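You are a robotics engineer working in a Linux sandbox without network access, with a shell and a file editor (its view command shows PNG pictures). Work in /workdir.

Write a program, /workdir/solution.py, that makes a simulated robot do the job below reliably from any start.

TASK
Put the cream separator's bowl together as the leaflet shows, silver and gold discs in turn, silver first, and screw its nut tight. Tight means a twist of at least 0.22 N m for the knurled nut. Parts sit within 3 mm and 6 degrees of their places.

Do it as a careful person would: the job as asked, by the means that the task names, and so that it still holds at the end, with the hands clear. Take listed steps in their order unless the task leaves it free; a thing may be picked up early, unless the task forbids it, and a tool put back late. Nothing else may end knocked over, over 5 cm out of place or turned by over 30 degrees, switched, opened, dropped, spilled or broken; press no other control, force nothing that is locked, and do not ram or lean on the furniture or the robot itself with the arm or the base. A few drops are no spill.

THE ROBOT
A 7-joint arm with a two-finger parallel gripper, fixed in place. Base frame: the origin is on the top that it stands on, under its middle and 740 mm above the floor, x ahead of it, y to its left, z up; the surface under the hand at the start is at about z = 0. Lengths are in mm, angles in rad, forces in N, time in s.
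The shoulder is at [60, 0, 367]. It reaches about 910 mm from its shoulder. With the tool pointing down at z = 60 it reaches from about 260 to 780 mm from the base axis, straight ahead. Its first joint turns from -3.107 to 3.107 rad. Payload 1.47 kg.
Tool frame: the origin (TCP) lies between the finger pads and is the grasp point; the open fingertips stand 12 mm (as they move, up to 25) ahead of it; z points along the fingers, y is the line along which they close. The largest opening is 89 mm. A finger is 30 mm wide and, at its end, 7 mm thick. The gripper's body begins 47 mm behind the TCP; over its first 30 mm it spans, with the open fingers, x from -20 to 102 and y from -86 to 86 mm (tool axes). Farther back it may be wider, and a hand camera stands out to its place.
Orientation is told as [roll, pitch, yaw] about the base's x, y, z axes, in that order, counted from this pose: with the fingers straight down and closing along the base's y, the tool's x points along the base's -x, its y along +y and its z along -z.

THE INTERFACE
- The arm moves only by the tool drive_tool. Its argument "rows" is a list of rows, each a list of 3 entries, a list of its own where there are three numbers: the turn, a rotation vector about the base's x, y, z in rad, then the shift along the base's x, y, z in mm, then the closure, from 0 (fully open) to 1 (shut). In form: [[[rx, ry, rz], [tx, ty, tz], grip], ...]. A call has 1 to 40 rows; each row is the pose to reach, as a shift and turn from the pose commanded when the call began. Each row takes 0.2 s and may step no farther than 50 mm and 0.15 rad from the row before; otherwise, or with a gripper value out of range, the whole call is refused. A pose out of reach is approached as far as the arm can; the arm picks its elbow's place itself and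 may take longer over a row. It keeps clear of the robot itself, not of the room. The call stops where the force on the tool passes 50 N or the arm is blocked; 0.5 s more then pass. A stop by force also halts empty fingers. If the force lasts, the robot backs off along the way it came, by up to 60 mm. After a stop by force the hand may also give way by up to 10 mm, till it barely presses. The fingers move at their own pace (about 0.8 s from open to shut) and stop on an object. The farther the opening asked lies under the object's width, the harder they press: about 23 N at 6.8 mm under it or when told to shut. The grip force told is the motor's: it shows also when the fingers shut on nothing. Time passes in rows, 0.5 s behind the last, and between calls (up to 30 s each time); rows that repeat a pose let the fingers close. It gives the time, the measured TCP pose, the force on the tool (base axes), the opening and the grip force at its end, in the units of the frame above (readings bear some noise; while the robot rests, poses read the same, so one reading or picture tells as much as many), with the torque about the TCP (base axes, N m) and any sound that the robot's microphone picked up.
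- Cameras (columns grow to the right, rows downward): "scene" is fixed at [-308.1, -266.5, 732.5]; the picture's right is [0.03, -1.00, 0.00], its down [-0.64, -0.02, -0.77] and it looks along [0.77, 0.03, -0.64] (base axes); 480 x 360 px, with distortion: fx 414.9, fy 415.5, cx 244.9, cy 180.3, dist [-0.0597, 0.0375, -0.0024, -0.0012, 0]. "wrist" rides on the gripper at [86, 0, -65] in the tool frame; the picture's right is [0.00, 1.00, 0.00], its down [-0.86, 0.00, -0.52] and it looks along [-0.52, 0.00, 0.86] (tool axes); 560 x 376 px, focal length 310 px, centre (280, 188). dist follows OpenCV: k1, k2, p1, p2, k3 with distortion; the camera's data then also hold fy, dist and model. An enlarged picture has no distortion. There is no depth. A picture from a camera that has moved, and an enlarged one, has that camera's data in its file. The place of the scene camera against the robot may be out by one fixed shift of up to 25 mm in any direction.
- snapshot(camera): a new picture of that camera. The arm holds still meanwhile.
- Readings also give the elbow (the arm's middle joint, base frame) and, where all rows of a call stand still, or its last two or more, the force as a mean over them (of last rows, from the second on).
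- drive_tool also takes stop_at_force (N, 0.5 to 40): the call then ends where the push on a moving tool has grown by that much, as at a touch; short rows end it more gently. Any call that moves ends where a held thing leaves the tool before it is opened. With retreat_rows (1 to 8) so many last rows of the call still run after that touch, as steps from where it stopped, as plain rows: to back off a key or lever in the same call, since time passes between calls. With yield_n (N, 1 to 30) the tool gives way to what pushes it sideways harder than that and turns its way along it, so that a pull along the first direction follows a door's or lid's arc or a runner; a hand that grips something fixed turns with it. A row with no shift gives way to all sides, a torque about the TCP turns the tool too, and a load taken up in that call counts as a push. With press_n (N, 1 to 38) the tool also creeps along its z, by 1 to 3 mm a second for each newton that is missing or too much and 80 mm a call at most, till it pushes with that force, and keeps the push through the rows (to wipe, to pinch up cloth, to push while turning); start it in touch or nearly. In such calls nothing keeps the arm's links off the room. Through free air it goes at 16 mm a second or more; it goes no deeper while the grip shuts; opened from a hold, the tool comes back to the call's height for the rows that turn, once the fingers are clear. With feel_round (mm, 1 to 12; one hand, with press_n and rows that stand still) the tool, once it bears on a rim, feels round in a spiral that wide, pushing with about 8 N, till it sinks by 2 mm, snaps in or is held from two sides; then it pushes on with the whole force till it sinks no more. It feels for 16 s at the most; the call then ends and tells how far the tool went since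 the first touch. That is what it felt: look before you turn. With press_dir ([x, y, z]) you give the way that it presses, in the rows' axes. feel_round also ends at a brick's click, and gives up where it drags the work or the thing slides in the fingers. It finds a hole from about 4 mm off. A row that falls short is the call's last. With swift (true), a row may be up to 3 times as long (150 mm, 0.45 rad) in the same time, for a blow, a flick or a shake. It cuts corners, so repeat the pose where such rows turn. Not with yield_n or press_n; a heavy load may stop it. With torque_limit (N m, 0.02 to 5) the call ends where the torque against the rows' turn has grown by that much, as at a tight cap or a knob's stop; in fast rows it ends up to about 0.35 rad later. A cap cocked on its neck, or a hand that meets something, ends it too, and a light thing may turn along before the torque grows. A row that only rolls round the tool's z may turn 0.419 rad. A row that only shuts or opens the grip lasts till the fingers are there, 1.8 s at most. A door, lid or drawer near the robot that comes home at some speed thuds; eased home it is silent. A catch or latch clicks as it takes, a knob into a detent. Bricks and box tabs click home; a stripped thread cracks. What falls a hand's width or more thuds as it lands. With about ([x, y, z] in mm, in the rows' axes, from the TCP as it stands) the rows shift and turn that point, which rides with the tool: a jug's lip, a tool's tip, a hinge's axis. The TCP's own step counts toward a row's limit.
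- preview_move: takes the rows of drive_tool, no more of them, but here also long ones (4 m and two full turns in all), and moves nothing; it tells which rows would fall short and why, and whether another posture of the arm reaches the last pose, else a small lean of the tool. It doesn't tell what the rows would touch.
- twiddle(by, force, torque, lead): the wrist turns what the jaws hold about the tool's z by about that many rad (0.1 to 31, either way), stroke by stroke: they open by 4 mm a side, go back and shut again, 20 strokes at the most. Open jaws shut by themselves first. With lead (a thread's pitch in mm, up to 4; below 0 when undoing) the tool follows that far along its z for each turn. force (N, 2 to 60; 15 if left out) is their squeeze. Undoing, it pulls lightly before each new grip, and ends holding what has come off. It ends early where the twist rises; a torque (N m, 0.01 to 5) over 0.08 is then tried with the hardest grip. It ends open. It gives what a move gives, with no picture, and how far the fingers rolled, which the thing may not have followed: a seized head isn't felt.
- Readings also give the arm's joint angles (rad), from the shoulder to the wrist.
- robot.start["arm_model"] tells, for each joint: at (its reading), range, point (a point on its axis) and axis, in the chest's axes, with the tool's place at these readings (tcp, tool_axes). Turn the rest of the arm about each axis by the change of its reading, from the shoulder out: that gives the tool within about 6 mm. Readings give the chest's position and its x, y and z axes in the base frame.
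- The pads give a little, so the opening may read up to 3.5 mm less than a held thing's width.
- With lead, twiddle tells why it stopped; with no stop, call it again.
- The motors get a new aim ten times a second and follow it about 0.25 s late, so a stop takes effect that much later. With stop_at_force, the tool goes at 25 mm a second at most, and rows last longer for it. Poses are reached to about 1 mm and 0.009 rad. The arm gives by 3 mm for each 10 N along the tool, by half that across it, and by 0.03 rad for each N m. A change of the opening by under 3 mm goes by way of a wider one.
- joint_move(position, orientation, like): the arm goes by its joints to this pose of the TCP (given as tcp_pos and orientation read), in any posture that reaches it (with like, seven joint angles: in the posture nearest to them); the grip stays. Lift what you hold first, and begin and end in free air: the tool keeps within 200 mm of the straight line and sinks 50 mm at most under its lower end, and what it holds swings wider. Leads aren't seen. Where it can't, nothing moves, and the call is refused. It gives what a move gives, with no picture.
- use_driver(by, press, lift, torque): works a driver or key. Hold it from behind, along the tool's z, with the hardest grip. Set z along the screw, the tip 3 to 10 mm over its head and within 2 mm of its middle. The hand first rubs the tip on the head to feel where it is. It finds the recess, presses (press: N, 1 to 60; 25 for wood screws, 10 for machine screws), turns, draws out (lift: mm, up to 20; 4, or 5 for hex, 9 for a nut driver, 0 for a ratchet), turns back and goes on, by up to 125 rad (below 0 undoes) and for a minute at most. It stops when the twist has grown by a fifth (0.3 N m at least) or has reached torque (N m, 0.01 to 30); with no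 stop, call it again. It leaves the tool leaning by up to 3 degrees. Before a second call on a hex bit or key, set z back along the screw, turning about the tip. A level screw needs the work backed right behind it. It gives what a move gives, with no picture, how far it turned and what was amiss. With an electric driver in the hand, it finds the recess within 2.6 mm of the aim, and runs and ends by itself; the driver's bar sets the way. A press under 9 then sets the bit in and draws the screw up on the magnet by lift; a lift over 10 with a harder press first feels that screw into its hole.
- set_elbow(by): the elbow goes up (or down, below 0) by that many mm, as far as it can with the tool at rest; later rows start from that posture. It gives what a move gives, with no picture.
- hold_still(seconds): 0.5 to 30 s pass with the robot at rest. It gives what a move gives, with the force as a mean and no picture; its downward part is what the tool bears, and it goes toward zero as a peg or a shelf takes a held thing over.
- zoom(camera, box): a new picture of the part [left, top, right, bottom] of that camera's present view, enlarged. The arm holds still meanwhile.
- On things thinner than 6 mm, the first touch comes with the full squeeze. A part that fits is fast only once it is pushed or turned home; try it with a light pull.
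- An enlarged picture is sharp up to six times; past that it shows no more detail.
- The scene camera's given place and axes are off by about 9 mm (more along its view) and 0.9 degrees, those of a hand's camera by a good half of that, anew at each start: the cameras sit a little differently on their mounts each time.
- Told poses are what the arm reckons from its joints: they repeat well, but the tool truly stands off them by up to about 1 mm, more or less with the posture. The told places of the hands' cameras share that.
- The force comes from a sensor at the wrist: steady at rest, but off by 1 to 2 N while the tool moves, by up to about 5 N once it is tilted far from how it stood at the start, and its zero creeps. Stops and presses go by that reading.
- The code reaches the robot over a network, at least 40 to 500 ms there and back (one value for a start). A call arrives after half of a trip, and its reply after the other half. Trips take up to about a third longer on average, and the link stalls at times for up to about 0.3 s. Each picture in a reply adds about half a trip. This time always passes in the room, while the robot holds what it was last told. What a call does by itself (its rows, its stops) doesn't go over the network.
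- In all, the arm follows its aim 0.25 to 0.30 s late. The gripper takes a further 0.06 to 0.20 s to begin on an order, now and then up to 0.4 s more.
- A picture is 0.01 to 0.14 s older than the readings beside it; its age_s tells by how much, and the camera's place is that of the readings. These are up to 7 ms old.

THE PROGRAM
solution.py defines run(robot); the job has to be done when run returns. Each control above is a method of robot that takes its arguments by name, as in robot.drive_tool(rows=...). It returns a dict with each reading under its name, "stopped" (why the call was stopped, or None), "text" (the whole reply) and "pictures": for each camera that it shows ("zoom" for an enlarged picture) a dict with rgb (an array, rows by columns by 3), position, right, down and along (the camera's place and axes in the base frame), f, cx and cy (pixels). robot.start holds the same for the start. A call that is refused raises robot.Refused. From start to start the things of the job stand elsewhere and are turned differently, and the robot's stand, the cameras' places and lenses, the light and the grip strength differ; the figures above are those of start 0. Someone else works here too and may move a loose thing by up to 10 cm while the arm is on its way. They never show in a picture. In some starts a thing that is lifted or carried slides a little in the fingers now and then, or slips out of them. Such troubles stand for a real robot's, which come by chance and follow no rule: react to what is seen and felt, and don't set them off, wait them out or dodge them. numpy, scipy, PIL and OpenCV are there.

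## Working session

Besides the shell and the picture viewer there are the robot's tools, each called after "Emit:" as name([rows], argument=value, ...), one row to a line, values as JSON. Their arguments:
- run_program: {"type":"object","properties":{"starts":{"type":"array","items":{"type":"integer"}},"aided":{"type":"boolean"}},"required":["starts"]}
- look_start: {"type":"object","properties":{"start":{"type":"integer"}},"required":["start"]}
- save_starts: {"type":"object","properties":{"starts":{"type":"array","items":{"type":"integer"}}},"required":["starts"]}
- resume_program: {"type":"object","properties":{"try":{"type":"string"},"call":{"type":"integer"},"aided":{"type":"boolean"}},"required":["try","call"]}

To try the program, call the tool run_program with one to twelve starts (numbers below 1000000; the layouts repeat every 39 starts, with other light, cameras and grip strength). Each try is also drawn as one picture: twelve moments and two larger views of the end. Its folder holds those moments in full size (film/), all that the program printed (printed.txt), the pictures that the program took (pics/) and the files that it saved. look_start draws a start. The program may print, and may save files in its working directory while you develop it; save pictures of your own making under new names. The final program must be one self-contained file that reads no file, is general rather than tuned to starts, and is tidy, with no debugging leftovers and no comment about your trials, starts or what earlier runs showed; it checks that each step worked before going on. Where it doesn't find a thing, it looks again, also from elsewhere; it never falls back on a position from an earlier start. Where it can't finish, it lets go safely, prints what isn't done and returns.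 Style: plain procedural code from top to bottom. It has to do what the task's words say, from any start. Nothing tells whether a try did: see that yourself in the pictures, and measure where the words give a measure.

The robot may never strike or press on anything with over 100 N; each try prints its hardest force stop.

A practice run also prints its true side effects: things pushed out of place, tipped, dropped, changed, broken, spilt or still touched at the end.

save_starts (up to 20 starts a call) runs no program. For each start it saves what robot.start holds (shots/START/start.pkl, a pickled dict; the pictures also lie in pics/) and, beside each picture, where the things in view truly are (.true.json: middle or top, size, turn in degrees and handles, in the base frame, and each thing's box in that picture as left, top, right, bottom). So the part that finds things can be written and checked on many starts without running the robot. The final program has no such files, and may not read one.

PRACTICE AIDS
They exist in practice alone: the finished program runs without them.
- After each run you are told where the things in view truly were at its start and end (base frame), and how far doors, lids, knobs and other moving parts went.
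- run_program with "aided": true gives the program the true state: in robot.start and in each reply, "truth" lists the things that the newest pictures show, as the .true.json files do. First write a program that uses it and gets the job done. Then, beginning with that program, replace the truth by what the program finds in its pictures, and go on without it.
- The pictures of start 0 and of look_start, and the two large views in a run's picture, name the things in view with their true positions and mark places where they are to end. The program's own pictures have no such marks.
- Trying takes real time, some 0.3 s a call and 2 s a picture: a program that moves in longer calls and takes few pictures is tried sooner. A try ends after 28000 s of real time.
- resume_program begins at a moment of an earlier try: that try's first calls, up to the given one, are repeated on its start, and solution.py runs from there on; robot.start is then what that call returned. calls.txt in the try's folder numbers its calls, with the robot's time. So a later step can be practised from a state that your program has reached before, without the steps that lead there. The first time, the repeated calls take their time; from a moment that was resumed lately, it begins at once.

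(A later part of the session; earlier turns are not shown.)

Emit:
run_program(starts=[11,12,13,14,16,17])

```text
start 11: the program ran to its end; ended at 854 s after 425 calls; force stops 0; side effects: none; picture: runs/015_start11/film.png
truly, at the start (base frame, mm): silver disc middle [242.0, 669.0, 32.0], turned -99.0 degrees; gold disc middle [165.0, 727.0, 32.0], turned -99.0 degrees; silver disc middle [150.0, 638.0, 32.0], turned -99.0 degrees; gold disc middle [333.0, 700.0, 32.0], turned -99.0 degrees; silver disc middle [304.0, 522.0, 32.0], turned -99.0 degrees; gold disc middle [256.0, 758.0, 32.0], turned -99.0 degrees; silver disc middle [136.0, 549.0, 32.0], turned -99.0 degrees; gold disc middle [227.0, 580.0, 32.0], turned -99.0 degrees; silver disc middle [212.0, 491.0, 32.0], turned -99.0 degrees; gold disc middle [318.0, 611.0, 32.0], turned -99.0 degrees; sealing ring middle [445.0, 380.0, 14.0], turned -90.0 degrees; distributor middle [444.0, 259.0, 31.0], turned -89.0 degrees; necked disc middle [369.0, 152.0, 17.0], turned -65.0 degrees; bowl hood middle [326.0, 309.0, 41.0], turned 20.0 degrees; knurled nut middle [446.0, 536.0, 7.0], turned 42.0 degrees
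truly, at the end (base frame, mm): sealing ring middle [220.0, 341.0, 35.0], turned -61.0 degrees; bowl hood middle [220.0, 341.0, 77.0], turned 46.0 degrees; knurled nut middle [220.0, 340.0, 125.0], turned 67.0 degrees; ring rest middle [445.0, 380.0, 6.0], turned -90.0 degrees; drying board middle [234.0, 624.0, 22.0], turned -99.0 degrees
[423] The bowl is together and its nut is tight.

start 12: the program ran to its end; ended at 825 s after 412 calls; force stops 1, the hardest at 50 N; side effects: none; picture: runs/015_start12/film.png
truly, at the start (base frame, mm): silver disc middle [559.0, 495.0, 32.0], turned -123.0 degrees; gold disc middle [513.0, 579.0, 32.0], turned -123.0 degrees; silver disc middle [463.0, 504.0, 32.0], turned -123.0 degrees; gold disc middle [655.0, 486.0, 32.0], turned -123.0 degrees; silver disc middle [556.0, 335.0, 32.0], turned -123.0 degrees; gold disc middle [608.0, 570.0, 32.0], turned -123.0 degrees; silver disc middle [414.0, 428.0, 32.0], turned -123.0 degrees; gold disc middle [510.0, 420.0, 32.0], turned -123.0 degrees; silver disc middle [460.0, 344.0, 32.0], turned -123.0 degrees; gold disc middle [605.0, 411.0, 32.0], turned -123.0 degrees; sealing ring middle [512.0, 99.0, 14.0], turned -135.0 degrees; distributor middle [383.0, -13.0, 31.0], turned -104.0 degrees; necked disc middle [291.0, 107.0, 17.0], turned -123.0 degrees; bowl hood middle [422.0, 149.0, 41.0], turned 135.0 degrees; knurled nut middle [697.0, 309.0, 7.0], turned -163.0 degrees; ring rest middle [512.0, 99.0, 6.0], turned -135.0 degrees
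truly, at the end (base frame, mm): silver disc middle [559.0, 495.0, 32.0], turned -123.0 degrees; silver disc middle [326.0, 226.0, 73.0], turned -106.0 degrees; gold disc middle [655.0, 486.0, 32.0], turned -114.0 degrees; gold disc middle [608.0, 570.0, 32.0], turned -123.0 degrees; sealing ring middle [325.0, 226.0, 35.0], turned -75.0 degrees; distributor middle [326.0, 226.0, 72.0], turned -122.0 degrees; necked disc middle [291.0, 107.0, 17.0], turned -123.0 degrees; bowl hood middle [422.0, 149.0, 41.0], turned 135.0 degrees; knurled nut middle [697.0, 309.0, 7.0], turned -163.0 degrees; drying board middle [534.0, 457.0, 22.0], turned -123.0 degrees; separator leaflet middle [710.0, 62.0, 133.0], turned -135.0 degrees; ring rest middle [512.0, 106.0, 6.0], turned -128.0 degrees
FAILED Refused('row 1 steps farther than a row can; nothing moved')
Refused: row 1 steps farther than a row can; nothing moved

start 13: the program ran to its end; ended at 1779 s after 788 calls; force stops 0; side effects: none; picture: runs/015_start13/film.png
truly, at the start (base frame, mm): silver disc middle [273.0, 596.0, 32.0], turned -110.0 degrees; gold disc middle [209.0, 668.0, 32.0], turned -110.0 degrees; silver disc middle [178.0, 583.0, 32.0], turned -110.0 degrees; gold disc middle [369.0, 610.0, 32.0], turned -110.0 degrees; silver disc middle [307.0, 441.0, 32.0], turned -110.0 degrees; gold disc middle [304.0, 681.0, 32.0], turned -110.0 degrees; silver disc middle [148.0, 499.0, 32.0], turned -110.0 degrees; gold disc middle [243.0, 512.0, 32.0], turned -110.0 degrees; silver disc middle [212.0, 427.0, 32.0], turned -110.0 degrees; gold disc middle [338.0, 525.0, 32.0], turned -110.0 degrees; sealing ring middle [431.0, 277.0, 14.0], turned -93.0 degrees; distributor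 middle [342.0, 152.0, 31.0], turned -122.0 degrees; necked disc middle [391.0, -6.0, 17.0], turned 41.0 degrees; bowl hood middle [324.0, 278.0, 41.0], turned -93.0 degrees; knurled nut middle [469.0, 542.0, 7.0], turned 88.0 degrees; ring rest middle [431.0, 277.0, 6.0], turned -93.0 degrees
truly, at the end (base frame, mm): sealing ring middle [220.0, 240.0, 35.0], turned -115.0 degrees; bowl hood middle [220.0, 239.0, 77.0], turned -102.0 degrees; knurled nut middle [220.0, 240.0, 125.0], turned 88.0 degrees; ring rest middle [432.0, 277.0, 6.0], turned -93.0 degrees; separator leaflet middle [599.0, 380.0, 133.0], turned -90.0 degrees; drying board middle [258.0, 554.0, 22.0], turned -110.0 degrees
[786] The bowl is together and its nut is tight.

start 14: the program ran to its end; ended at 538 s after 233 calls; force stops 0; side effects: none; picture: runs/015_start14/film.png
truly, at the start (base frame, mm): silver disc middle [594.0, 412.0, 32.0], turned -130.0 degrees; gold disc middle [557.0, 501.0, 32.0], turned -130.0 degrees; silver disc middle [500.0, 432.0, 32.0], turned -130.0 degrees; gold disc middle [688.0, 393.0, 32.0], turned -130.0 degrees; silver disc middle [574.0, 254.0, 32.0], turned -130.0 degrees; gold disc middle [651.0, 482.0, 32.0], turned -130.0 degrees; silver disc middle [442.0, 362.0, 32.0], turned -130.0 degrees; gold disc middle [537.0, 343.0, 32.0], turned -130.0 degrees; silver disc middle [479.0, 273.0, 32.0], turned -130.0 degrees; gold disc middle [631.0, 323.0, 32.0], turned -130.0 degrees; sealing ring middle [474.0, -46.0, 14.0], turned -132.0 degrees; distributor middle [279.0, -25.0, 31.0], turned 53.0 degrees; necked disc middle [301.0, 90.0, 17.0], turned -58.0 degrees; bowl hood middle [508.0, 88.0, 41.0], turned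 -133.0 degrees; knurled nut middle [436.0, -165.0, 7.0], turned 37.0 degrees; drying board middle [565.0, 377.0, 22.0], turned -130.0 degrees
truly, at the end (base frame, mm): silver disc middle [594.0, 412.0, 32.0], turned -130.0 degrees; gold disc middle [557.0, 501.0, 32.0], turned -130.0 degrees; silver disc middle [500.0, 432.0, 32.0], turned -130.0 degrees; gold disc middle [688.0, 393.0, 32.0], turned -130.0 degrees; silver disc middle [574.0, 254.0, 32.0], turned -130.0 degrees; gold disc middle [651.0, 482.0, 32.0], turned -130.0 degrees; silver disc middle [442.0, 362.0, 32.0], turned -130.0 degrees; gold disc middle [537.0, 343.0, 32.0], turned -130.0 degrees; silver disc middle [479.0, 273.0, 32.0], turned -130.0 degrees; gold disc middle [631.0, 323.0, 32.0], turned -130.0 degrees; sealing ring middle [563.0, -8.0, 2.0], turned -77.0 degrees; distributor middle [279.0, -25.0, 31.0], turned 53.0 degrees; necked disc middle [301.0, 90.0, 17.0], turned -58.0 degrees; bowl hood middle [507.0, 88.0, 41.0], turned -133.0 degrees; knurled nut middle [436.0, -165.0, 7.0], turned 37.0 degrees; ring rest middle [473.0, -46.0, 6.0], turned -132.0 degrees
[232] Stopped: the ring could not be put on. Not put on: ring, distributor, silver disc, gold disc, silver disc, gold disc, silver disc, gold disc, silver disc, gold disc, silver disc, gold disc, necked disc, hood, nut.

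start 16: the program ran to its end; ended at 3778 s after 1224 calls; force stops 0; side effects: none; picture: runs/015_start16/film.png
truly, at the start (base frame, mm): silver disc middle [198.0, 650.0, 32.0], turned -91.0 degrees; gold disc middle [114.0, 696.0, 32.0], turned -91.0 degrees; silver disc middle [113.0, 606.0, 32.0], turned -91.0 degrees; gold disc middle [284.0, 694.0, 32.0], turned -91.0 degrees; silver disc middle [282.0, 514.0, 32.0], turned -91.0 degrees; gold disc middle [199.0, 740.0, 32.0], turned -91.0 degrees; silver disc middle [112.0, 516.0, 32.0], turned -91.0 degrees; gold disc middle [197.0, 560.0, 32.0], turned -91.0 degrees; silver disc middle [196.0, 470.0, 32.0], turned -91.0 degrees; gold disc middle [283.0, 604.0, 32.0], turned -91.0 degrees; sealing ring middle [445.0, 380.0, 14.0], turned -90.0 degrees; distributor middle [255.0, 132.0, 31.0], turned 138.0 degrees; necked disc middle [337.0, 244.0, 17.0], turned 62.0 degrees; bowl hood middle [332.0, 344.0, 41.0], turned -90.0 degrees; knurled nut middle [454.0, 268.0, 7.0], turned -153.0 degrees
truly, at the end (base frame, mm): sealing ring middle [220.0, 340.0, 35.0], turned 44.0 degrees; bowl hood middle [220.0, 341.0, 78.0], turned -135.0 degrees; knurled nut middle [220.0, 340.0, 125.0], turned -54.0 degrees; ring rest middle [444.0, 379.0, 6.0], turned -91.0 degrees; drying board middle [198.0, 605.0, 22.0], turned -91.0 degrees
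[1223] Stopped: the nut could not be put on. Not put on: nut.

start 17: the program ran to its end; ended at 856 s after 418 calls; force stops 0; side effects: none; picture: runs/015_start17/film.png
truly, at the start (base frame, mm): silver disc middle [261.0, 184.0, 32.0], turned -13.0 degrees; gold disc middle [199.0, 111.0, 32.0], turned -13.0 degrees; silver disc middle [286.0, 91.0, 32.0], turned -13.0 degrees; gold disc middle [236.0, 277.0, 32.0], turned -13.0 degrees; silver disc middle [412.0, 237.0, 32.0], turned -13.0 degrees; gold disc middle [174.0, 204.0, 32.0], turned -13.0 degrees; silver disc middle [374.0, 71.0, 32.0], turned -13.0 degrees; gold disc middle [349.0, 164.0, 32.0], turned -13.0 degrees; silver disc middle [437.0, 144.0, 32.0], turned -13.0 degrees; gold disc middle [324.0, 257.0, 32.0], turned -13.0 degrees; sealing ring middle [562.0, 389.0, 14.0], turned 2.0 degrees; distributor middle [841.0, 220.0, 31.0], turned 157.0 degrees; necked disc middle [731.0, 148.0, 17.0], turned 174.0 degrees; bowl hood middle [563.0, 260.0, 41.0], turned -8.0 degrees; knurled nut middle [657.0, 316.0, 7.0], turned 113.0 degrees; separator leaflet middle [470.0, 549.0, 133.0], turned 0.0 degrees
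truly, at the end (base frame, mm): sealing ring middle [610.0, 170.0, 35.0], turned -24.0 degrees; bowl hood middle [610.0, 169.0, 77.0], turned -18.0 degrees; knurled nut middle [610.0, 170.0, 125.0], turned 101.0 degrees; ring rest middle [564.0, 391.0, 6.0], turned 4.0 degrees; drying board middle [305.0, 174.0, 22.0], turned -13.0 degrees; separator leaflet middle [470.0, 549.0, 133.0], turned 0.0 degrees
[416] The bowl is together and its nut is tight.
```

```bash
cd /workdir/my; python3 sumr.py 015 | sed 's/array//g; s/stopped in row [0-9]*: the force on the tool changed.*/TOUCH/; s/  */ /g' | cut -c1-130
```

```text
== 015_start11 [14] mount [ 3.5 4.8 6. -10.4 6.8 -4. ] base [218.3 340.5 -0. ] 15 32.1
 [17] doubtful distributor [526. 482. 0.] 0.36
 [17] pick ring at [443.7 379.4 12. ] cost 7.0 depth 0.0 grasp
 [21] short 5.4 width 5.5 F [-0.1, 0.0, -0.8]
 [22] DROP ring lift 0 7
 [24] LEFT ring [444. 380. 142.] 0.0 None
 [33] examine ring [444. 380. 31.] (([445.6, 378.1, 13.9]), ([ 0., -0., 1.]), 0.89)
 [36] found distributor [442. 259. 0.] 0.77
 [36] pick ring at [445.3 377.9 12. ] cost 7.2 depth 0.0 grasp
 [40] short 6.0 width 5.5 F [0.0, 0.3, -0.4]
 [44] held moved [-0.2 0.1 -3.9] tilt [ 0.007 -0.091 0.011] 0.81
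 [45] spindle [ 0.2 -0.7 0. ] 0.35
 [55] pick distributor at [442.5 259. -0. ] cost 1.5 depth 0.
 [69] reached 123.6 of 39.5 F [-0.3, -0.1, 0.4] w 21.6 stopped in row 4: the force on
 [72] held moved [ 0.3 -0.1 -0.6] tilt [-0.004 -0.004 -0.003] 0.56
 [196] pick silver disc at [149.8 638.2 24.2] cost 3.7 depth 0
 [201] DROP silver disc lift 0 6
 [203] LEFT silver disc [149. 638. 142.] 0.0 None
 [212] examine silver disc [149. 638. 24.] (([148.5, 632.8, 35.1]), ([-0.12, -0.51, 0.85]), 0.93)
 [254] pick silver disc at [240.4 668.9 24.2] cost 3.6 depth 0
 [259] DROP silver disc lift 0 6
 [261] LEFT silver disc [241. 669. 142.] 0.0 None
 [270] examine silver disc [241. 669. 24.] (([239.1, 668.7, 32.2]), ([-0., -0., 1.]), 0.98)
 [311] pick necked disc at [367.8 152.1 -0. ] cost 2.2 depth 0
 [316] DROP necked disc lift 1 7
 [318] LEFT necked disc [368. 152. 142.] 0.0 None
 [327] examine necked disc [368. 152. 27.] (([360.2, 154.2, 16.6]), ([0., 0., 1.]), 0.93)
 [368] pick nut at [445.1 536. 0. ] cost 0.1 depth 0.0 grasp
 [373] DROP nut lift 3 7
 [375] LEFT nut [445. 535. 143.] 0.0 None
 [384] examine nut [445. 535. 24.] (([442.6, 534.3, 7.1]), ([-0.01, -0.03, -1. ]), 0.96)
 [387] pick nut at [443.1 535.2 0. ] cost 0.1 depth 0.0 grasp
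 [392] LEFT nut [443. 534. 25.] 0.0 stopped in row 6: the held thing left the tool; the commanded pose is now the measured one
 [401] examine nut [443. 534. 24.] (([442.3, 534.4, 7. ]), ([-0. , -0.01, -1. ]), 0.99)
 [404] pick nut at [442.9 535.1 0. ] cost 0.1 depth 0.0 grasp
 [406] close [ 0. -0.8 0. ] 0.56 shown 1.00
 [420] twiddle 7.243 [219.8, 339.8, 146.0] the twist at the wrist rose to the torque asked for
 OK
== 015_start12 [10] mount [-1.2 -5.3 2.9 -9.7 10. -0.8] base [326.4 226.9 -0. ] 15 23.1
 [13] pick ring at [513. 97.6 12. ] cost 8.2 depth 0.0 grasp
 [23] spindle [-0.7 -0.4 0. ] 0.26
 [33] pick distributor at [383.2 -13.7 -0. ] cost 2.3 depth 0.
 [39] DROP distributor arc_to 2 10
 [41] LEFT distributor [295. 271. 142.] 0.0 None
 [49] examine distributor [295. 271. 32.] (([327.5, 230.8, 43.3]), ([-0.41, 0.89, -0.22]), 0.33)
 [57] examine distributor [456. 55. 32.] (([483.7, 32.9, 15.9]), ([ 0.79, -0.57, -0.21]), 0.84)
 [63] examine distributor [484. 33. 20.] (([483.4, 33. , 15.8]), ([ 0.79, -0.57, -0.21]), 0.83)
 [66] doubtful gold disc [511. 419. 24.] 0.79
 [66] doubtful gold disc [514. 579. 24.] 0.61
 [66] doubtful gold disc [607. 410. 24.] 0.73
 [66] doubtful gold disc [656. 485. 24.] 0.81
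 [66] doubtful gold disc [610. 569. 24.] 0.72
 [66] pick distributor at [458.8 50.8 25.9] cost 10.8 depth 0
 [69] close [-0.3 -2.4 0.9] 0.60 shown 0.70
 [76] set down at [380. -30. 0.] cost 13.9 z [ 0.89 0. -0.45] axis [-0.15 0.57 0.81]
 [77] lowest 211.0 w 51.5 stopped in row 3: the force on the tool passed 
 [78] rolled [383.4, -42.9, 228.5] w 51.5 F [-0.2, 0.1, -0.4] stopped in row 5: the arm was blocked (hand on something outs
 [78] LEFT distributor [381. -32. 221.] 51.5 stopped in row 5: the arm was blocked (hand on something outside); the commanded pose
 [86] examine distributor [378. -13. 32.] None
 [94] examine distributor [536. 115. 32.] (([536.8, 117.2, 22.4]), ([ 0.33, 0.95, -0.01]), 0.71)
 [97] pick distributor at [526.7 87.9 26. ] cost 7.6 depth 0.
 [100] close [ 0.4 2.9 -1.4] 0.65 shown 0.84
 [107] held moved [-4.3 -0.6 4.9] tilt [-0.033 0.011 -0.061] 0.71
 [107] set down at [230. 390. 0.] cost 1.7 z [ 0.9 -0.01 -0.45] axis [0.07 0.02 1. ]
 [109] lowest -2.8 w 21.1 None
 [109] LEFT distributor [228. 389. -1.] 21.1 None
 [118] examine distributor [230. 390. 32.] (([228.8, 391.1, 30.5]), ([-0., -0., 1.]), 0.79)
 [121] doubtful silver disc [416. 425. 24.] 0.38
 [121] found silver disc [413. 428. 27.] 0.88
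 [121] pick distributor at [228.7 391.6 -0. ] cost 1.4 depth 0
 [139] found gold disc [511. 419. 25.] 0.92
 [139] found gold disc [606. 410. 25.] 0.9
 [139] found gold disc [655. 485. 26.] 0.88
 [139] found gold disc [514. 578. 25.] 0.77
 [139] pick silver disc at [461. 344.1 24.2] cost 4.2 depth 0
 [158] doubtful silver disc [465. 501. 24.] 0.42
 [158] found gold disc [609. 570. 25.] 0.89
 [158] found silver disc [464. 504. 26.] 0.76
 [196] pick gold disc at [606.3 410.5 24.2] cost 4.1 depth 0.0
 [202] DROP gold disc arc_to 5 11
 [204] LEFT gold disc [279. 260. 142.] 0.0 None
 [213] examine gold disc [279. 260. 24.] None
 [221] examine gold disc [528. 190. 23.] (([531.1, 190.6, 8.7]), ([-0. , 0.04, -1. ]), 0.9)
 [224] pick gold disc at [531.1 190.2 16.5] cost 22.2 depth 0.0 grasp (1, 7, 6, 2.5) z [-0.6 0. -0.8]
 [227] close [-0.3 0.2 -0. ] 0.52 shown 0.85
 [234] set down at [230. 390. 0.] cost 79.6 z [ 0.89 0. -0.45] axis [-0.9 -0.41 0.14]
 [236] lowest 2.9 w 59.5 TOUCH
 [237] rolled [258.3, 403.9, 26.6] w 59.5 F [-0.7, 0.0, 3.0] None
 [237] LEFT gold disc [246. 398. 30.] 59.5 None
 [246] examine gold disc [238. 394. 24.] (([267.7, 401.1, 7.8]), ([-0.01, -0. , 1. ]), 0.91)
 [252] examine gold disc [268. 401. 20.] (([267.6, 400.8, 7.5]), ([-0., -0., 1.]), 0.94)
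 [255] pick gold disc at [267.6 400.8 0. ] cost 16.8 depth 0.2 grasp (1, 0, 1.2, 0.0) z [ 0. 0. -1.]
 [270] examine gold disc [268. 401. 24.] (([267. , 405.8, 7.6]), ([-0., 0., 1.]), 0.91)
 [273] pick gold disc at [267. 405.8 0. ] cost 17.1 depth 0.2 grasp (1, 0, 1.2, 0.0) z [ 0. 0. -1.]
 [283] set down at [606. 410.8 24.2] cost 0.1 z [ 0. -0. -1.] axis [-0.01 0. 1. ]
 [285] lowest 25.3 w 57.6 TOUCH
 [285] LEFT gold disc [607. 412. 26.] 57.6 TOUCH
 [294] examine gold disc [607. 412. 24.] (([605.6, 410.3, 31.6]), ([-0. , 0.01, 1. ]), 0.95)
 [354] pick silver disc at [463.7 503.7 24.2] cost 3.7 depth 0
 [359] DROP silver disc lift 1 6
 [361] LEFT silver disc [463. 504. 142.] 0.0 None
 [370] examine silver disc [463. 504. 24.] (([460.4, 506.6, 34.5]), ([-0.43, 0.35, 0.83]), 0.97)
 [373] pick silver disc at [464. 503.7 27.7] cost 1.8 depth 0
 [376] close [-1.1 0.9 2.1] 1.00 shown 1.00
 [393] pick gold disc at [655.6 485.8 24.2] cost 3.4 depth 0.0
 [398] DROP gold disc lift 2 6
 [400] LEFT gold disc [655. 485. 142.] 0.0 None
 [404] REFUSED joint_move it found no way there; nothing moved
 [407] REFUSED joint_move it found no way there; nothing moved
 [410] REFUSED joint_move it found no way there; nothing moved
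 [412] REFUSED drive_tool row 1 steps farther than a row can; nothing moved
 Traceback (most recent call last):
 File "solution.py", line 741, in travel
 return all(swing_to(job, *stop) for stop in detour(job, angles) + [(tcp, tool, angles)])
 File "solution.py", line 741, in <genexpr>
 return all(swing_to(job, *stop) for stop in detour(job, angles) + [(tcp, tool, angles)])
 ~~~~~~~~^^^^^^^^^^^^
 File "solution.py", line 695, in swing_to
 reply = order(job, "joint_move", position=tcp.tolist(), orientation=orientation.tolist(), like=angles.tolist())
 File "solution.py", line 1517, in order
 return _order(job, control, **k)
 File "solution.py", line 637, in order
 job.reading = getattr(job.robot, control)(**arguments)
 ~~~~~~~~~~~~~~~~~~~~~~~~~~~^^^^^^^^^^^^^
 File "solution.py", line 1526, in call
 try: r = getattr(s.robot, name)(**k)
 ~~~~~~~~~~~~~~~~~~~~~~^^^^^
 ~~~~~~~~~~~~^^
 Refused: it found no way there; nothing moved
 
 During handling of the above exception, another exception occurred:
 
 Traceback (most recent call last):
 File "solution.py", line 1537, in run
 try: _run(logged)
 ~~~~^^^^^^^^
 File "solution.py", line 1490, in run
 fit_on(job, kind, seat)
 ~~~~~~^^^^^^^^^^^^^^^^^
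 File "solution.py", line 1478, in fit_on
 find_again(job, kind, seat, place)
 ~~~~~~~~~~^^^^^^^^^^^^^^^^^^^^^^^^
 File "solution.py", line 1434, in find_again
 part = examine(job, kind, place) or search(job, kind, place)
 ~~~~~~~^^^^^^^^^^^^^^^^^^
 File "solution.py", line 1036, in examine
 aim_camera(job, place, 300, 0.1, side)
 ~~~~~~~~~~^^^^^^^^^^^^^^^^^^^^^^^^^^^^
 File "solution.py", line 793, in aim_camera
 travel(job, tcps[best], tools[best], angles[best])
 ~~~~~~^^^^^^^^^^^^^^^^^^^^^^^^^^^^^^^^^^^^^^^^^^^^
 File "solution.py", line 743, in travel
 return arc_to(job, tcp, tool)
 File "solution.py", line 714, in arc_to
 return drive(job, poses)
 File "solution.py", line 667, in drive
 reply = order(job, "drive_tool", rows=rows + rows[-1:], **limits)
 File "solution.py", line 1517, in order
 return _order(job, control, **k)
 File "solution.py", line 637, in order
 job.reading = getattr(job.robot, control)(**arguments)
 ~~~~~~~~~~~~~~~~~~~~~~~~~~~^^^^^^^^^^^^^
 File "solution.py", line 1526, in call
 try: r = getattr(s.robot, name)(**k)
 ~~~~~~~~~~~~~~~~~~~~~~^^^^^
 ~~~~~~~~~~~~^^
 Refused: row 1 steps farther than a row can; nothing moved
== 015_start13 [18] mount [-0.8 5.1 14.9 -7.7 1.8 -2.1] base [221.3 239.9 -0. ] 15 48.2
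 [21] doubtful distributor [344. 151. 0.] 0.86
 [21] pick ring at [432.5 276.3 12. ] cost 8.0 depth 0.0 grasp
 [28] DROP ring arc_to 1 9
 [30] LEFT ring [187. 297. 141.] 0.0 None
 [39] examine ring [187. 297. 31.] None
 [47] examine ring [401. 256. 31.] (([397.1, 254.8, 9. ]), ([-0.22, 0.01, 0.98]), 0.78)
 [50] found distributor [343. 152. -1.] 0.77
 [50] pick ring at [397.5 254.8 8.5] cost 3.7 depth 0.0 grasp
 [53] close [ 0.4 0.5 -2.5] 0.67 shown 0.75
 [55] short 3.2 width 6.0 F [0.3, -0.4, -0.4]
 [70] pick distributor at [343.3 152.1 -0. ] cost 2.4 depth 0.
 [76] DROP distributor arc_to 0 4
 [78] LEFT distributor [263. 206. 141.] 0.0 None
 [86] examine distributor [263. 206. 32.] (([230. , 220.1, 49.7]), ([-0.09, 0.05, -0.99]), 0.48)
 [92] examine distributor [230. 220. 50.] (([226.7, 229.7, 47.1]), ([-0.11, 0.24, -0.96]), 0.6)
 [100] examine distributor [386. 151. 32.] (([393.1, 146.8, 32.4]), ([-0., -0., 1.]), 0.83)
 [159] pick silver disc at [308.2 440.5 24.2] cost 4.1 depth 0
 [165] DROP silver disc arc_to 3 7
 [167] LEFT silver disc [201. 294. 142.] 0.0 None
 [176] examine silver disc [201. 294. 24.] (([246.8, 340. , 19. ]), ([ 0.35, -0.31, -0.88]), 0.41)
 [182] examine silver disc [247. 340. 20.] (([249.4, 338.4, 10. ]), ([0., 0., 1.]), 0.98)
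 [185] pick silver disc at [249.3 338.4 0. ] cost 20.2 depth 0.2 grasp (1, 0, 1.2, 0.0) z [ 0. 0. -1.]
 [195] set down at [308.4 440.4 24.2] cost 0.2 z [ 0.01 0. -1. ] axis [-0. 0.01 1. ]
 [196] lowest 68.9 w 0.0 stopped in row 8: the held thing left the tool; t
 [196] LEFT silver disc [308. 440. 69.] 0.0 stopped in row 8: the held thing left the tool; the commanded pose is now the measured
 [205] examine silver disc [308. 440. 24.] (([306.2, 441.2, 36.6]), ([-0.51, 0.18, 0.84]), 0.93)
 [208] doubtful hood [325. 277. 0.] 0.88
 [247] pick silver disc at [148.1 499.3 24.2] cost 4.0 depth 0
 [253] DROP silver disc arc_to 0 10
 [255] LEFT silver disc [272. 212. 142.] 0.0 None
 [264] examine silver disc [272. 212. 24.] None
 [272] examine silver disc [326. 293. 23.] (([301.8, 286.1, 51.5]), ([-0.91, 0.35, 0.23]), 0.43)
 [278] examine silver disc [302. 286. 52.] (([310. , 292.5, 54.1]), ([-0.47, 0.63, 0.62]), 0.47)
 [284] examine silver disc [124. 405. 23.] (([121.6, 413.7, 15.3]), ([ 0.14, 0.44, -0.88]), 0.78)
 [287] found hood [328. 275. -1.] 0.75
 [287] pick silver disc at [120.5 410. 21.6] cost 15.8 depth 0.0 grasp (1, 7, 6, 2.1) z [-0.57 0.27 -0.77]
 [296] REFUSED joint_move it found no way there; nothing moved
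 [298] set down at [-40. 450. 0.] cost 45.4 z [ 0.89 0. -0.45] axis [-0.77 -0.35 0.53]
 [300] lowest 0.1 w 59.5 TOUCH
 [301] rolled [-14.2, 462.3, 23.4] w 59.5 F [-1.3, -3.6, 10.4] None
 [301] LEFT silver disc [-29. 455. 22.] 59.5 None
 [310] examine silver disc [-35. 452. 24.] (([-15.6, 465.8, 10. ]), ([-0. , 0.01, 1. ]), 0.95)
 [313] pick silver disc at [-15.6 465.7 0. ] cost 16.5 depth 0.2 grasp (1, 0, 1.2, 0.0) z [ 0. 0. -1.]
 [327] examine silver disc [-16. 466. 24.] (([-14.7, 469.7, 9.8]), ([0., 0., 1.]), 0.95)
 [330] pick silver disc at [-14.7 469.6 0. ] cost 16.8 depth 0.2 grasp (1, 0, 1.2, 0.0) z [ 0. 0. -1.]
 [344] examine silver disc [-15. 470. 24.] (([-14.4, 473.4, 9.8]), ([-0. , 0.01, 1. ]), 0.94)
 [347] pick silver disc at [-14.3 473.4 0. ] cost 16.7 depth 0.2 grasp (1, 0, 1.2, 0.0) z [ 0. 0. -1.]
 [361] examine silver disc [-14. 473. 24.] (([-14.7, 476. , 10.1]), ([0., 0., 1.]), 0.96)
 [364] pick silver disc at [-14.7 476. 0. ] cost 17.0 depth 0.2 grasp (1, 0, 1.2, 0.0) z [ 0. 0. -1.]
 [378] examine silver disc [-15. 476. 24.] (([-20.7, 488.9, 10. ]), ([-0., 0., 1.]), 0.95)
 [381] pick silver disc at [-20.7 488.9 0. ] cost 17.2 depth 0.2 grasp (1, 0, 1.2, 0.0) z [ 0. 0. -1.]
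 [391] set down at [148.4 499.2 24.2] cost 0.2 z [ 0. -0. -1.] axis [-0.01 0.01 1. ]
 [393] lowest 24.4 w 58.0 TOUCH
 [393] LEFT silver disc [149. 500. 25.] 58.0 TOUCH
 [402] examine silver disc [149. 500. 24.] (([148.7, 500. , 33.8]), ([-0., -0., 1.]), 0.96)
 [481] pick silver disc at [275. 596.4 24.2] cost 3.7 depth 0
 [487] DROP silver disc arc_to 7 11
 [489] LEFT silver disc [172. 268. 141.] 0.0 None
 [498] examine silver disc [172. 268. 24.] (([138.5, 285.4, 11. ]), ([-0. , 0.03, -1. ]), 0.9)
 [504] examine silver disc [138. 285. 20.] (([138.2, 285.6, 10.7]), ([-0. , 0.03, -1. ]), 0.89)
 [507] pick silver disc at [138.2 285.3 16.5] cost 22.5 depth 0.0 grasp (1, 7, 6, 2.5) z [-0.6 0. -0.8]
 [517] held moved [ 2.5 -0.7 -3.6] tilt [-0.026 0.005 0.019] 0.94
 [517] set down at [-40. 450. 0.] cost 53.6 z [ 0.93 0. -0.36] axis [-0.69 -0.68 0.24]
 [519] lowest 0.0 w 58.0 TOUCH
 [520] rolled [-23.4, 469.8, 23.3] w 58.0 F [0.5, -0.3, -0.7] TOUCH
 [520] LEFT silver disc [-31. 461. 28.] 58.0 TOUCH
 [529] examine silver disc [-37. 455. 24.] (([-21.6, 469.8, 10. ]), ([-0., 0., 1.]), 0.92)
 [532] pick silver disc at [-21.6 469.8 0. ] cost 16.5 depth 0.2 grasp (1, 0, 1.2, 0.0) z [ 0. 0. -1.]
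 [546] examine silver disc [-22. 470. 24.] (([-24.1, 473.4, 10.1]), ([0., 0., 1.]), 0.88)
 [549] pick silver disc at [-24.1 473.3 0. ] cost 16.7 depth 0.2 grasp (1, 0, 1.2, 0.0) z [ 0. 0. -1.]
 [559] set down at [274.7 596.5 24.2] cost 0.1 z [ 0. 0. -1.] axis [-0. 0.01 1. ]
 [561] lowest 24.2 w 58.0 TOUCH
 [561] LEFT silver disc [275. 597. 24.] 58.0 TOUCH
 [570] examine silver disc [275. 597. 24.] (([276.2, 597.6, 34.1]), ([0., 0., 1.]), 0.96)
 [611] pick necked disc at [392.1 -5.7 0. ] cost 2.4 depth 0
< truncated lines 252-342 >
 [176] pick silver disc at [281.2 513.6 24.2] cost 4.0 depth 0
 [182] DROP silver disc arc_to 0 8
 [184] LEFT silver disc [161. 330. 142.] 0.0 None
 [193] examine silver disc [161. 330. 24.] None
 [201] examine silver disc [293. 458. 23.] (([290.2, 454.2, 22.2]), ([-0.03, 0.03, -1. ]), 0.94)
 [204] doubtful hood [331. 342. 0.] 0.78
 [204] pick silver disc at [290.4 453.9 30.4] cost 20.5 depth 0.0 grasp (1, 0, 9, 2.5) z [-0.6 0. -0.8]
 [210] short 12.0 width 53.9 F [-0.6, -0.4, 5.5]
 [219] examine silver disc [290. 454. 24.] (([298.8, 468.7, 22. ]), ([ 0.03, -0. , -1. ]), 0.92)
 [222] pick silver disc at [298.6 468.7 30.3] cost 22.0 depth 0.0 grasp (1, -7, 6, -2.0) z [ 0.91 0. -0.42]
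 [226] short 14.5 width 75.7 F [-1.0, 3.3, 0.6]
 [235] examine silver disc [299. 469. 24.] (([299.2, 468.8, 21.9]), ([-0.03, 0. , -1. ]), 0.94)
 [238] pick silver disc at [299.4 468.7 30.1] cost 23.4 depth 0.0 grasp (1, -7, 6, -2.0) z [ 0.91 0. -0.42]
 [248] set down at [-10. 420. 0.] cost 50.5 z [-0.66 0. -0.75] axis [ 0.23 -0.94 0.27]
 [250] lowest 0.1 w 59.7 TOUCH
 [251] rolled [-16.7, 450.5, 29.7] w 59.7 F [-0.7, 0.6, 4.3] None
 [251] LEFT silver disc [-14. 438. 25.] 59.7 None
 [260] examine silver disc [-12. 430. 24.] (([-27.4, 447.1, 9.1]), ([ 0., -0., 1.]), 0.92)
 [263] pick silver disc at [-27.4 447.1 0. ] cost 16.7 depth 0.2 grasp (1, 0, 1.2, 0.0) z [ 0. 0. -1.]
 [269] LEFT silver disc [-27. 447. 7.] 48.7 TOUCH
 [278] examine silver disc [-27. 447. 24.] (([-27.5, 445.9, 9.7]), ([0., 0., 1.]), 0.91)
 [281] pick silver disc at [-27.5 445.9 0. ] cost 16.8 depth 0.2 grasp (1, 0, 1.2, 0.0) z [ 0. 0. -1.]
 [284] close [0. 0. 0.] 0.00 shown 0.93
 [293] examine silver disc [-28. 446. 24.] None
 [301] examine silver disc [-72. 375. 23.] (([-70. , 367. , 9.3]), ([0.01, 0. , 1. ]), 0.91)
 [304] pick silver disc at [-70.1 367. 0. ] cost 28.3 depth 0.2 grasp (1, 0, 1.2, 0.0) z [ 0. 0. -1.]
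 [307] close [-0.1 0.4 0. ] 0.59 shown 0.92
 [310] LEFT silver disc [-70. 368. 9.] 47.3 TOUCH
 [319] examine silver disc [-70. 368. 24.] (([-71.2, 367.6, 8.9]), ([ 0.01, -0. , 1. ]), 0.9)
 [322] pick silver disc at [-71.3 367.6 0. ] cost 28.9 depth 0.2 grasp (1, 0, 1.2, 0.0) z [ 0. 0. -1.]
 [325] close [ 0.4 -0.1 0. ] 0.53 shown 0.92
 [328] LEFT silver disc [-71. 367. 16.] 0.0 stopped in row 5: the held thing left the tool; the commanded pose is now the measured
 [337] examine silver disc [-71. 367. 24.] (([-69.8, 371.8, 9.1]), ([ 0.01, -0. , 1. ]), 0.91)
 [340] pick silver disc at [-69.9 371.8 0. ] cost 29.4 depth 0.2 grasp (1, 0, 1.2, 0.0) z [ 0. 0. -1.]
 [343] close [-0.1 0.1 -0. ] 0.57 shown 0.92
 [354] examine silver disc [-70. 372. 24.] (([-72. , 375.5, 9. ]), ([ 0.01, -0. , 1. ]), 0.92)
 [357] pick silver disc at [-72. 375.5 0. ] cost 34.5 depth 0.2 grasp (1, 0, 1.2, 0.0) z [ 0. 0. -1.]
 [367] set down at [281. 513.7 24.2] cost 0.1 z [ 0. -0. -1.] axis [0.01 0. 1. ]
 [369] lowest 25.2 w 58.0 TOUCH
 [369] LEFT silver disc [281. 514. 26.] 58.0 TOUCH
 [378] examine silver disc [281. 514. 24.] (([281.3, 513.2, 33.1]), ([-0., -0., 1.]), 0.94)
 [381] found hood [325. 342. 2.] 0.66
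 [381] pick silver disc at [281.4 513.5 24.2] cost 4.0 depth 0
 [383] close [0.3 0.2 0. ] 0.59 shown 1.00
 [400] pick gold disc at [282.2 603.5 24.2] cost 3.8 depth 0.0
 [402] close [0.4 0.1 0. ] 0.57 shown 1.00
 [419] pick silver disc at [111.2 515.5 24.2] cost 3.9 depth 0
 [428] spindle [ 0. -0.2 -0. ] 0.44
 [438] pick gold disc at [283.5 693.5 24.2] cost 3.5 depth 0.0
 [440] close [0.2 0.4 0. ] 0.54 shown 1.00
 [447] spindle [ 0.2 -0.3 0. ] 0.41
 [476] pick gold disc at [113.1 695.4 24.2] cost 3.6 depth 0.0
 [482] DROP gold disc arc_to 5 11
 [484] LEFT gold disc [161. 341. 142.] 0.0 None
 [493] examine gold disc [161. 341. 24.] None
 [501] examine gold disc [133. 491. 23.] (([140. , 485.4, 32.4]), ([ 0.31, -0.31, 0.9 ]), 0.96)
 [504] pick gold disc at [137.5 488. 25. ] cost 2.9 depth 0.0
 [514] spindle [-0. 0.3 0. ] 0.36
 [562] pick necked disc at [336.4 243.4 -0. ] cost 1.8 depth 0
 [567] DROP necked disc lift 1 7
 [569] LEFT necked disc [338. 243. 142.] 0.0 None
 [578] examine necked disc [338. 243. 27.] (([333.8, 241.5, 17.5]), ([-0., 0., 1.]), 0.92)
 [581] doubtful hood [325. 342. -0.] 0.46
 [581] found hood [325. 341. -0.] 0.58
 [600] pick hood at [324.7 341.1 0. ] cost 1.5 depth 0.0 gras
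 [602] close [0.1 0. 0. ] 0.52 shown 0.54
 [605] DROP hood lift 2 7
 [607] LEFT hood [325. 342. 142.] 0.0 None
 [615] examine hood [325. 342. 47.] (([292.8, 362.1, 45. ]), ([-0.87, -0.39, 0.32]), 0.25)
 [621] detour [432. 429. 315.] 1.5 [30.]
 [624] examine hood [466. 487. 47.] (([427.4, 503. , 34. ]), ([-0.38, -0.81, -0.45]), 0.65)
 [630] examine hood [427. 503. 34.] (([427.7, 502.3, 34. ]), ([-0.38, -0.8 , -0.47]), 0.75)
 [633] pick hood at [443. 534.7 53.9] cost 8.7 depth 0.0 gras
 [636] close [ 0.6 -0.8 -0.6] 0.54 shown 0.65
 [642] REFUSED joint_move it found no way there; nothing moved
 [645] held moved [-2.5 -0.4 1.9] tilt [-0.001 0.009 -0.01 ] 0.50
 [645] set down at [-70. 420. 0.] cost 5.5 z [ 0.93 0. -0.36] axis [-0.26 -0.12 0.96]
 [647] lowest 1.0 w 72.5 TOUCH
 [647] LEFT hood [-60. 425. 11.] 72.5 TOUCH
 [656] examine hood [-70. 420. 47.] (([-72.9, 419.8, 41. ]), ([0.01, 0. , 1. ]), 0.66)
 [659] pick hood at [-73.5 419.7 0. ] cost 1.4 depth 0.0 gras
 [661] close [ 0.9 -0.3 -0. ] 0.56 shown 0.54
 [677] pick nut at [453.1 267.6 0. ] cost 1.0 depth 0.0 grasp
 [683] DROP nut arc_to 4 8
 [685] LEFT nut [211. 296. 141.] 0.0 None
 [694] examine nut [211. 296. 24.] (([255.2, 290.1, 13.7]), ([ 0.02, -0.96, -0.28]), 0.61)
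 [700] examine nut [255. 290. 20.] (([263.8, 297.5, 25.6]), ([ 0.97, 0.01, -0.24]), 0.57)
 [708] examine nut [309. 285. 20.] (([311.2, 284.7, 7.6]), ([ 0. , -0.02, -1. ]), 0.97)
 [711] pick nut at [311. 285.3 0. ] cost 2.3 depth 0.0 grasp
 [723] nut on [219.5, 338.8, 145.9] [-0.9, 0.6, 2.5] 33.9 
 [724] pull [219.6, 338.9, 149.4] [-0.3, 1.2, -0.7] 
 [727] nut on [219.8, 339.1, 144.6] [1.4, 3.0, 4.5] 33.9 
 [733] LEFT nut [221. 340. 123.] 50.8 None
 [742] examine nut [219. 340. 140.] (([219.2, 339.9, 125.8]), ([-0.02, 0. , -1. ]), 0.94)
 [745] pick nut at [219.1 339.9 118.8] cost 3.0 depth 0.0 grasp
 [752] pull [219.8, 340.0, 150.6] [0.2, 0.9, -0.7] 
 [755] nut on [220.3, 339.7, 145.2] [-0.7, 1.0, 6.1] 33.9 
 [756] pull [219.7, 339.2, 153.2] [-0.4, 1.0, -0.7] 
 [763] nut on [219.6, 340.3, 145.4] [0.4, -2.4, 3.6] 33.9 
 [764] pull [219.8, 340.5, 149.4] [0.1, 0.4, -0.7] 
 [767] nut on [220.6, 340.0, 144.8] [-1.4, 0.9, 5.7] 33.9 
 [768] pull [220.1, 339.2, 152.8] [-0.2, 1.0, -0.3] 
 [776] pull [219.7, 340.6, 156.9] [0.0, 0.8, -0.4] 
 [779] nut on [221.4, 339.2, 144.6] [-1.1, -1.6, 5.8] 33.9 
 [780] pull [221.7, 339.3, 153.0] [0.1, 0.5, -0.3] 
 [783] held moved [ 1.2 -2.6 -0.9] tilt [-0.025 0.116 0.001] 0.82
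 [788] pull [222.4, 337.8, 155.5] [0.1, 1.0, -0.2] 
 [791] nut on [221.5, 339.4, 143.3] [-0.9, -0.9, 5.9] 33.9 
 [792] pull [221.7, 340.0, 151.4] [0.4, 1.0, -0.5] 
 [796] set down at [-40. 480. 0.] cost 0.0 z [-0.06 0.05 -1. ] axis [-0.08 0.02 1. ]
 [798] lowest 0.4 w 33.9 TOUCH
 [798] LEFT nut [-39. 480. 2.] 33.9 TOUCH
 [807] examine nut [-40. 480. 24.] (([-39.7, 480.3, 7.6]), ([-0.01, 0. , -1. ]), 0.97)
 [810] pick nut at [-39.8 480.8 0. ] cost 0.6 depth 0.0 grasp
 [823] pull [219.6, 340.0, 150.5] [0.1, 0.8, -0.6] 
 [826] nut on [220.7, 339.8, 144.9] [-0.6, 1.8, 2.8] 33.9 
 [827] pull [220.2, 339.3, 153.5] [0.0, 1.2, -0.8] 
 [834] nut on [221.3, 340.6, 145.8] [2.4, -0.1, 1.8] 33.9 
 [835] pull [221.3, 340.4, 149.1] [0.3, 1.0, -0.8] 
 [838] nut on [222.0, 339.2, 145.3] [-0.5, -1.4, 4.6] 33.9 
 [839] pull [222.4, 339.6, 153.4] [0.1, 1.0, -0.5] 
 [842] held moved [ 0.1 -2.6 -0.5] tilt [-0.045 0.109 0.002] 0.83
 [845] set down at [-40. 480. 0.] cost 0.0 z [-0.08 0.05 -1. ] axis [-0.05 0.02 1. ]
 [847] lowest 1.9 w 33.9 TOUCH
 [847] LEFT nut [-39. 479. 3.] 33.9 TOUCH
 [856] examine nut [-40. 479. 24.] (([-38.5, 478.3, 7.8]), ([ 0., -0., -1.]), 0.97)
 [859] pick nut at [-38.7 478.6 0. ] cost 0.6 depth 0.0 grasp
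 [871] nut on [219.8, 340.3, 146.1] [2.1, -0.4, 2.7] 32.5 
 [872] pull [219.6, 340.2, 149.2] [3.2, 1.5, -2.0] 
 [875] nut on [220.7, 339.8, 145.5] [-1.6, -1.1, 5.9] 32.5 
 [876] pull [220.6, 339.3, 153.0] [-0.1, 0.6, -1.0] 
 [883] nut on [221.3, 340.3, 146.2] [2.5, 0.6, 2.5] 32.5 
 [886] twiddle 9.599 [233.6, 338.6, 156.6] the grip shut on nothing
 [886] LEFT nut [233. 339. 129.] 0.0 the grip shut on nothing
 [895] examine nut [219. 340. 140.] (([218.9, 339.9, 125.5]), ([-0.02, 0. , -1. ]), 0.94)
 [898] pick nut at [218.8 340. 118.5] cost 3.0 depth 0.0 grasp
 [905] pull [219.9, 340.2, 150.3] [-0.1, 0.9, -0.6] 
 [908] nut on [221.5, 340.0, 144.7] [-1.5, -0.3, 5.9] 33.9 
 [909] pull [221.4, 340.1, 152.9] [0.1, 1.1, -0.5] 
 [916] nut on [220.3, 341.1, 144.9] [-0.1, 0.5, 1.2] 33.9 
 [917] pull [220.1, 340.7, 149.6] [0.6, 0.4, -1.4] 
 [920] nut on [221.8, 340.4, 144.7] [-1.0, 0.2, 3.8] 33.6 
 [921] pull [221.2, 340.4, 152.9] [-0.1, 0.9, -0.9] 
 [929] pull [220.0, 340.8, 156.7] [-0.3, 1.1, -0.3] 
 [932] nut on [222.2, 340.0, 144.8] [2.1, -1.5, 3.4] 33.9 
 [933] pull [221.3, 341.2, 152.8] [-0.2, 0.4, -1.4] 
 [936] held moved [ 0.5 -3.2 -0.4] tilt [-0.025 0.113 0.001] 0.91
 [939] set down at [-40. 480. 0.] cost 0.0 z [-0.08 0.05 -1. ] axis [-0.06 0.03 1. ]
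 [941] lowest 0.9 w 33.6 TOUCH
 [941] LEFT nut [-39. 480. 2.] 33.6 TOUCH
 [950] examine nut [-40. 480. 24.] (([-39.1, 478.6, 8.1]), ([-0., -0., -1.]), 0.98)
 [953] pick nut at [-39.2 478.9 0. ] cost 0.6 depth 0.0 grasp
 [966] pull [218.3, 339.6, 156.1] [-0.3, 0.6, -0.6] 
 [969] nut on [220.4, 340.1, 145.1] [-0.8, -0.5, 5.7] 32.5 
 [970] pull [220.2, 339.2, 153.4] [-0.2, 0.9, -0.5] 
 [977] nut on [221.3, 340.5, 146.0] [2.3, 0.4, 2.0] 32.5 
 [978] pull [221.1, 340.2, 149.0] [3.2, 2.0, -1.8] 
 [981] nut on [221.3, 339.3, 146.0] [-0.3, -2.1, 4.9] 32.5 
 [982] pull [222.1, 339.5, 154.4] [-0.2, 0.7, -0.7] 
 [985] held moved [ 0.4 -2.9 -0.3] tilt [-0.018 0.117 0.001] 0.73
 [990] pull [222.0, 339.1, 151.1] [0.2, 1.1, -0.7] 
 [993] nut on [220.6, 338.9, 145.1] [-0.9, -1.4, 5.8] 32.5 
 [994] pull [220.2, 339.1, 153.1] [-0.1, 0.7, -0.2] 
 [998] set down at [-40. 480. 0.] cost 0.0 z [-0.05 0.06 -1. ] axis [-0.09 0.01 1. ]
 [1000] lowest 1.5 w 32.5 TOUCH
 [1000] LEFT nut [-39. 479. 3.] 32.5 TOUCH
 [1009] examine nut [-40. 479. 24.] (([-39. , 478.5, 7.7]), ([ 0. , 0.01, -1. ]), 0.98)
 [1012] pick nut at [-39.1 478.9 0. ] cost 0.6 depth 0.0 gras
 [1024] nut on [219.6, 339.6, 145.1] [2.0, 1.6, 3.3] 33.1 
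 [1030] LEFT nut [220. 340. 123.] 48.7 None
 [1039] examine nut [219. 340. 140.] (([218.8, 339.8, 125.6]), ([-0.01, 0. , -1. ]), 0.95)
 [1042] pick nut at [218.7 339.9 118.5] cost 3.0 depth 0.0 gras
 [1049] pull [219.7, 340.3, 149.7] [3.3, 1.4, -2.0] 
 [1052] nut on [221.0, 340.1, 145.3] [-1.5, -1.4, 7.2] 33.9 
 [1053] pull [220.7, 340.2, 154.0] [0.1, 0.6, -0.5] 
 [1060] nut on [220.2, 339.9, 145.2] [2.5, 0.8, 2.6] 33.9 
 [1066] LEFT nut [220. 340. 123.] 50.8 None
 [1075] examine nut [219. 340. 140.] (([219.5, 339.3, 125.9]), ([-0.01, 0. , -1. ]), 0.91)
 [1078] pick nut at [219.4 339.3 118.8] cost 3.2 depth 0.0 gras
 [1085] pull [219.9, 339.6, 151.2] [0.0, 0.9, -0.2] 
 [1088] nut on [220.3, 339.7, 146.0] [-1.8, -0.2, 7.3] 33.9 
 [1089] pull [220.0, 339.4, 154.7] [-0.1, 1.0, -0.6] 
 [1097] pull [219.6, 339.4, 151.2] [0.3, 1.4, -0.1] 
 [1100] nut on [219.8, 340.4, 145.7] [0.2, -1.7, 6.8] 33.9 
 [1101] pull [219.2, 340.7, 153.8] [-0.1, 0.5, -0.2] 
 [1109] pull [218.6, 338.4, 158.8] [-0.3, 0.5, -0.5] 
 [1112] nut on [220.8, 340.4, 145.7] [1.5, -0.3, 6.4] 33.9 
 [1113] pull [220.2, 339.6, 153.2] [-0.3, 0.9, -0.4] 
 [1120] nut on [220.6, 340.3, 145.8] [2.1, 2.2, 2.5] 33.9 
 [1124] twiddle 6.807 [222.9, 339.2, 156.5] the grip shut on nothing
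 [1124] LEFT nut [223. 340. 129.] 0.0 the grip shut on nothing
 [1133] examine nut [219. 340. 140.] (([219.4, 339.7, 125.8]), ([-0.01, 0.01, -1. ]), 0.93)
 [1136] pick nut at [219.3 339.7 118.8] cost 3.1 depth 0.0 gras
 [1139] close [ 0.7 0.4 -0. ] 0.59 shown 0.85
 [1143] pull [219.4, 339.9, 150.3] [0.3, 0.6, -0.1] 
 [1146] nut on [221.2, 340.1, 145.2] [0.7, 0.3, 5.4] 32.5 
 [1147] pull [220.5, 339.3, 152.9] [-0.3, 0.6, -0.3] 
 [1155] pull [219.7, 340.8, 156.3] [0.1, 0.9, -0.3] 
 [1158] nut on [220.3, 339.6, 144.7] [3.1, 1.8, 7.2] 32.5 
 [1164] LEFT nut [218. 339. 125.] 48.7 None
 [1173] examine nut [219. 340. 140.] (([219.4, 339.1, 125.7]), ([-0. , -0.01, -1. ]), 0.93)
 [1176] pick nut at [219.3 339.1 118.6] cost 3.3 depth 0.0 gras
 [1183] pull [219.3, 338.3, 150.9] [0.6, 1.0, 0.0] 
 [1186] nut on [219.4, 339.1, 146.0] [-3.5, 0.5, 6.1] 32.5 
 [1195] pull [219.5, 338.0, 150.8] [-0.2, 1.0, -0.2] 
 [1198] nut on [218.6, 339.0, 145.8] [0.1, 1.4, 3.6] 32.5 
 [1199] pull [218.7, 338.9, 154.6] [0.2, 1.4, -0.3] 
 [1207] pull [218.9, 337.2, 159.2] [0.1, 1.1, 0.1] 
 [1210] nut on [218.9, 339.9, 145.9] [2.1, 3.1, 6.0] 32.5 
 [1214] twiddle 2.967 [232.3, 341.9, 158.0] the grip shut on nothing
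 [1214] LEFT nut [231. 344. 132.] 0.0 the grip shut on nothing
 [1223] examine nut [219. 340. 140.] (([218.7, 340.1, 126.5]), ([ 0.02, -0.01, 1. ]), 0.94)
 [1223] Stopped: the nut could not be put on. Not put on: nut.
== 015_start17 [2] detour [388. 164. 393.] 0.8 [3.8]
 [13] mount [-0.8 3.1 -1.6 3.3 -0. -5.1] base [610.2 170.1 -0. ] 15 29.7
 [16] pick ring at [562.4 389.8 12. ] cost 8.1 depth 0.0 grasp
 [22] DROP ring lift 2 7
 [24] LEFT ring [562. 389. 37.] 0.0 None
 [33] examine ring [562. 389. 31.] (([562.1, 390.9, 15.5]), ([-0.01, -0. , 1. ]), 0.8)
 [55] pick distributor at [841.1 219.6 -0. ] cost 0.9 depth 0.
 [60] DROP distributor lift 0 7
 [62] LEFT distributor [841. 220. 142.] 0.0 None
 [65] REFUSED joint_move it found no way there; nothing moved
 [68] REFUSED joint_move it found no way there; nothing moved
 [71] REFUSED joint_move it found no way there; nothing moved
 [73] examine distributor [841. 220. 32.] (([847.8, 225.1, 33.5]), ([-0. , -0.01, 1. ]), 0.72)
 [94] pick silver disc at [436.8 144.5 24.2] cost 4.1 depth 0.
 [99] DROP silver disc lift 0 6
 [101] LEFT silver disc [436. 144. 142.] 0.0 None
 [110] examine silver disc [436. 144. 24.] (([436.2, 144. , 33.9]), ([ 0., -0., 1.]), 0.98)
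 [151] pick silver disc at [412.1 236.8 24.2] cost 4.0 depth 0
 [156] DROP silver disc lift 1 6
 [158] LEFT silver disc [412. 237. 142.] 0.0 None
 [167] examine silver disc [412. 237. 24.] (([410.9, 237.2, 33.6]), ([ 0., -0., 1.]), 0.95)
 [322] pick necked disc at [731.7 148.7 -0. ] cost 1.1 depth 0
 [327] DROP necked disc lift 3 7
 [329] LEFT necked disc [732. 149. 142.] 0.0 None
 [338] examine necked disc [732. 149. 27.] (([730., 155., 19.]), ([-0., -0., 1.]), 0.91)
 [378] pick nut at [656.8 316. 0. ] cost 0.1 depth 0.0 grasp
 [383] DROP nut lift 1 7
 [385] LEFT nut [657. 315. 142.] 0.0 None
 [394] examine nut [657. 315. 24.] (([657.5, 313.7, 9.3]), ([ 0.01, 0. , -1. ]), 0.94)
 [413] twiddle 6.999 [609.4, 169.8, 143.6] the twist at the wrist rose to the torque asked for
 OK
```

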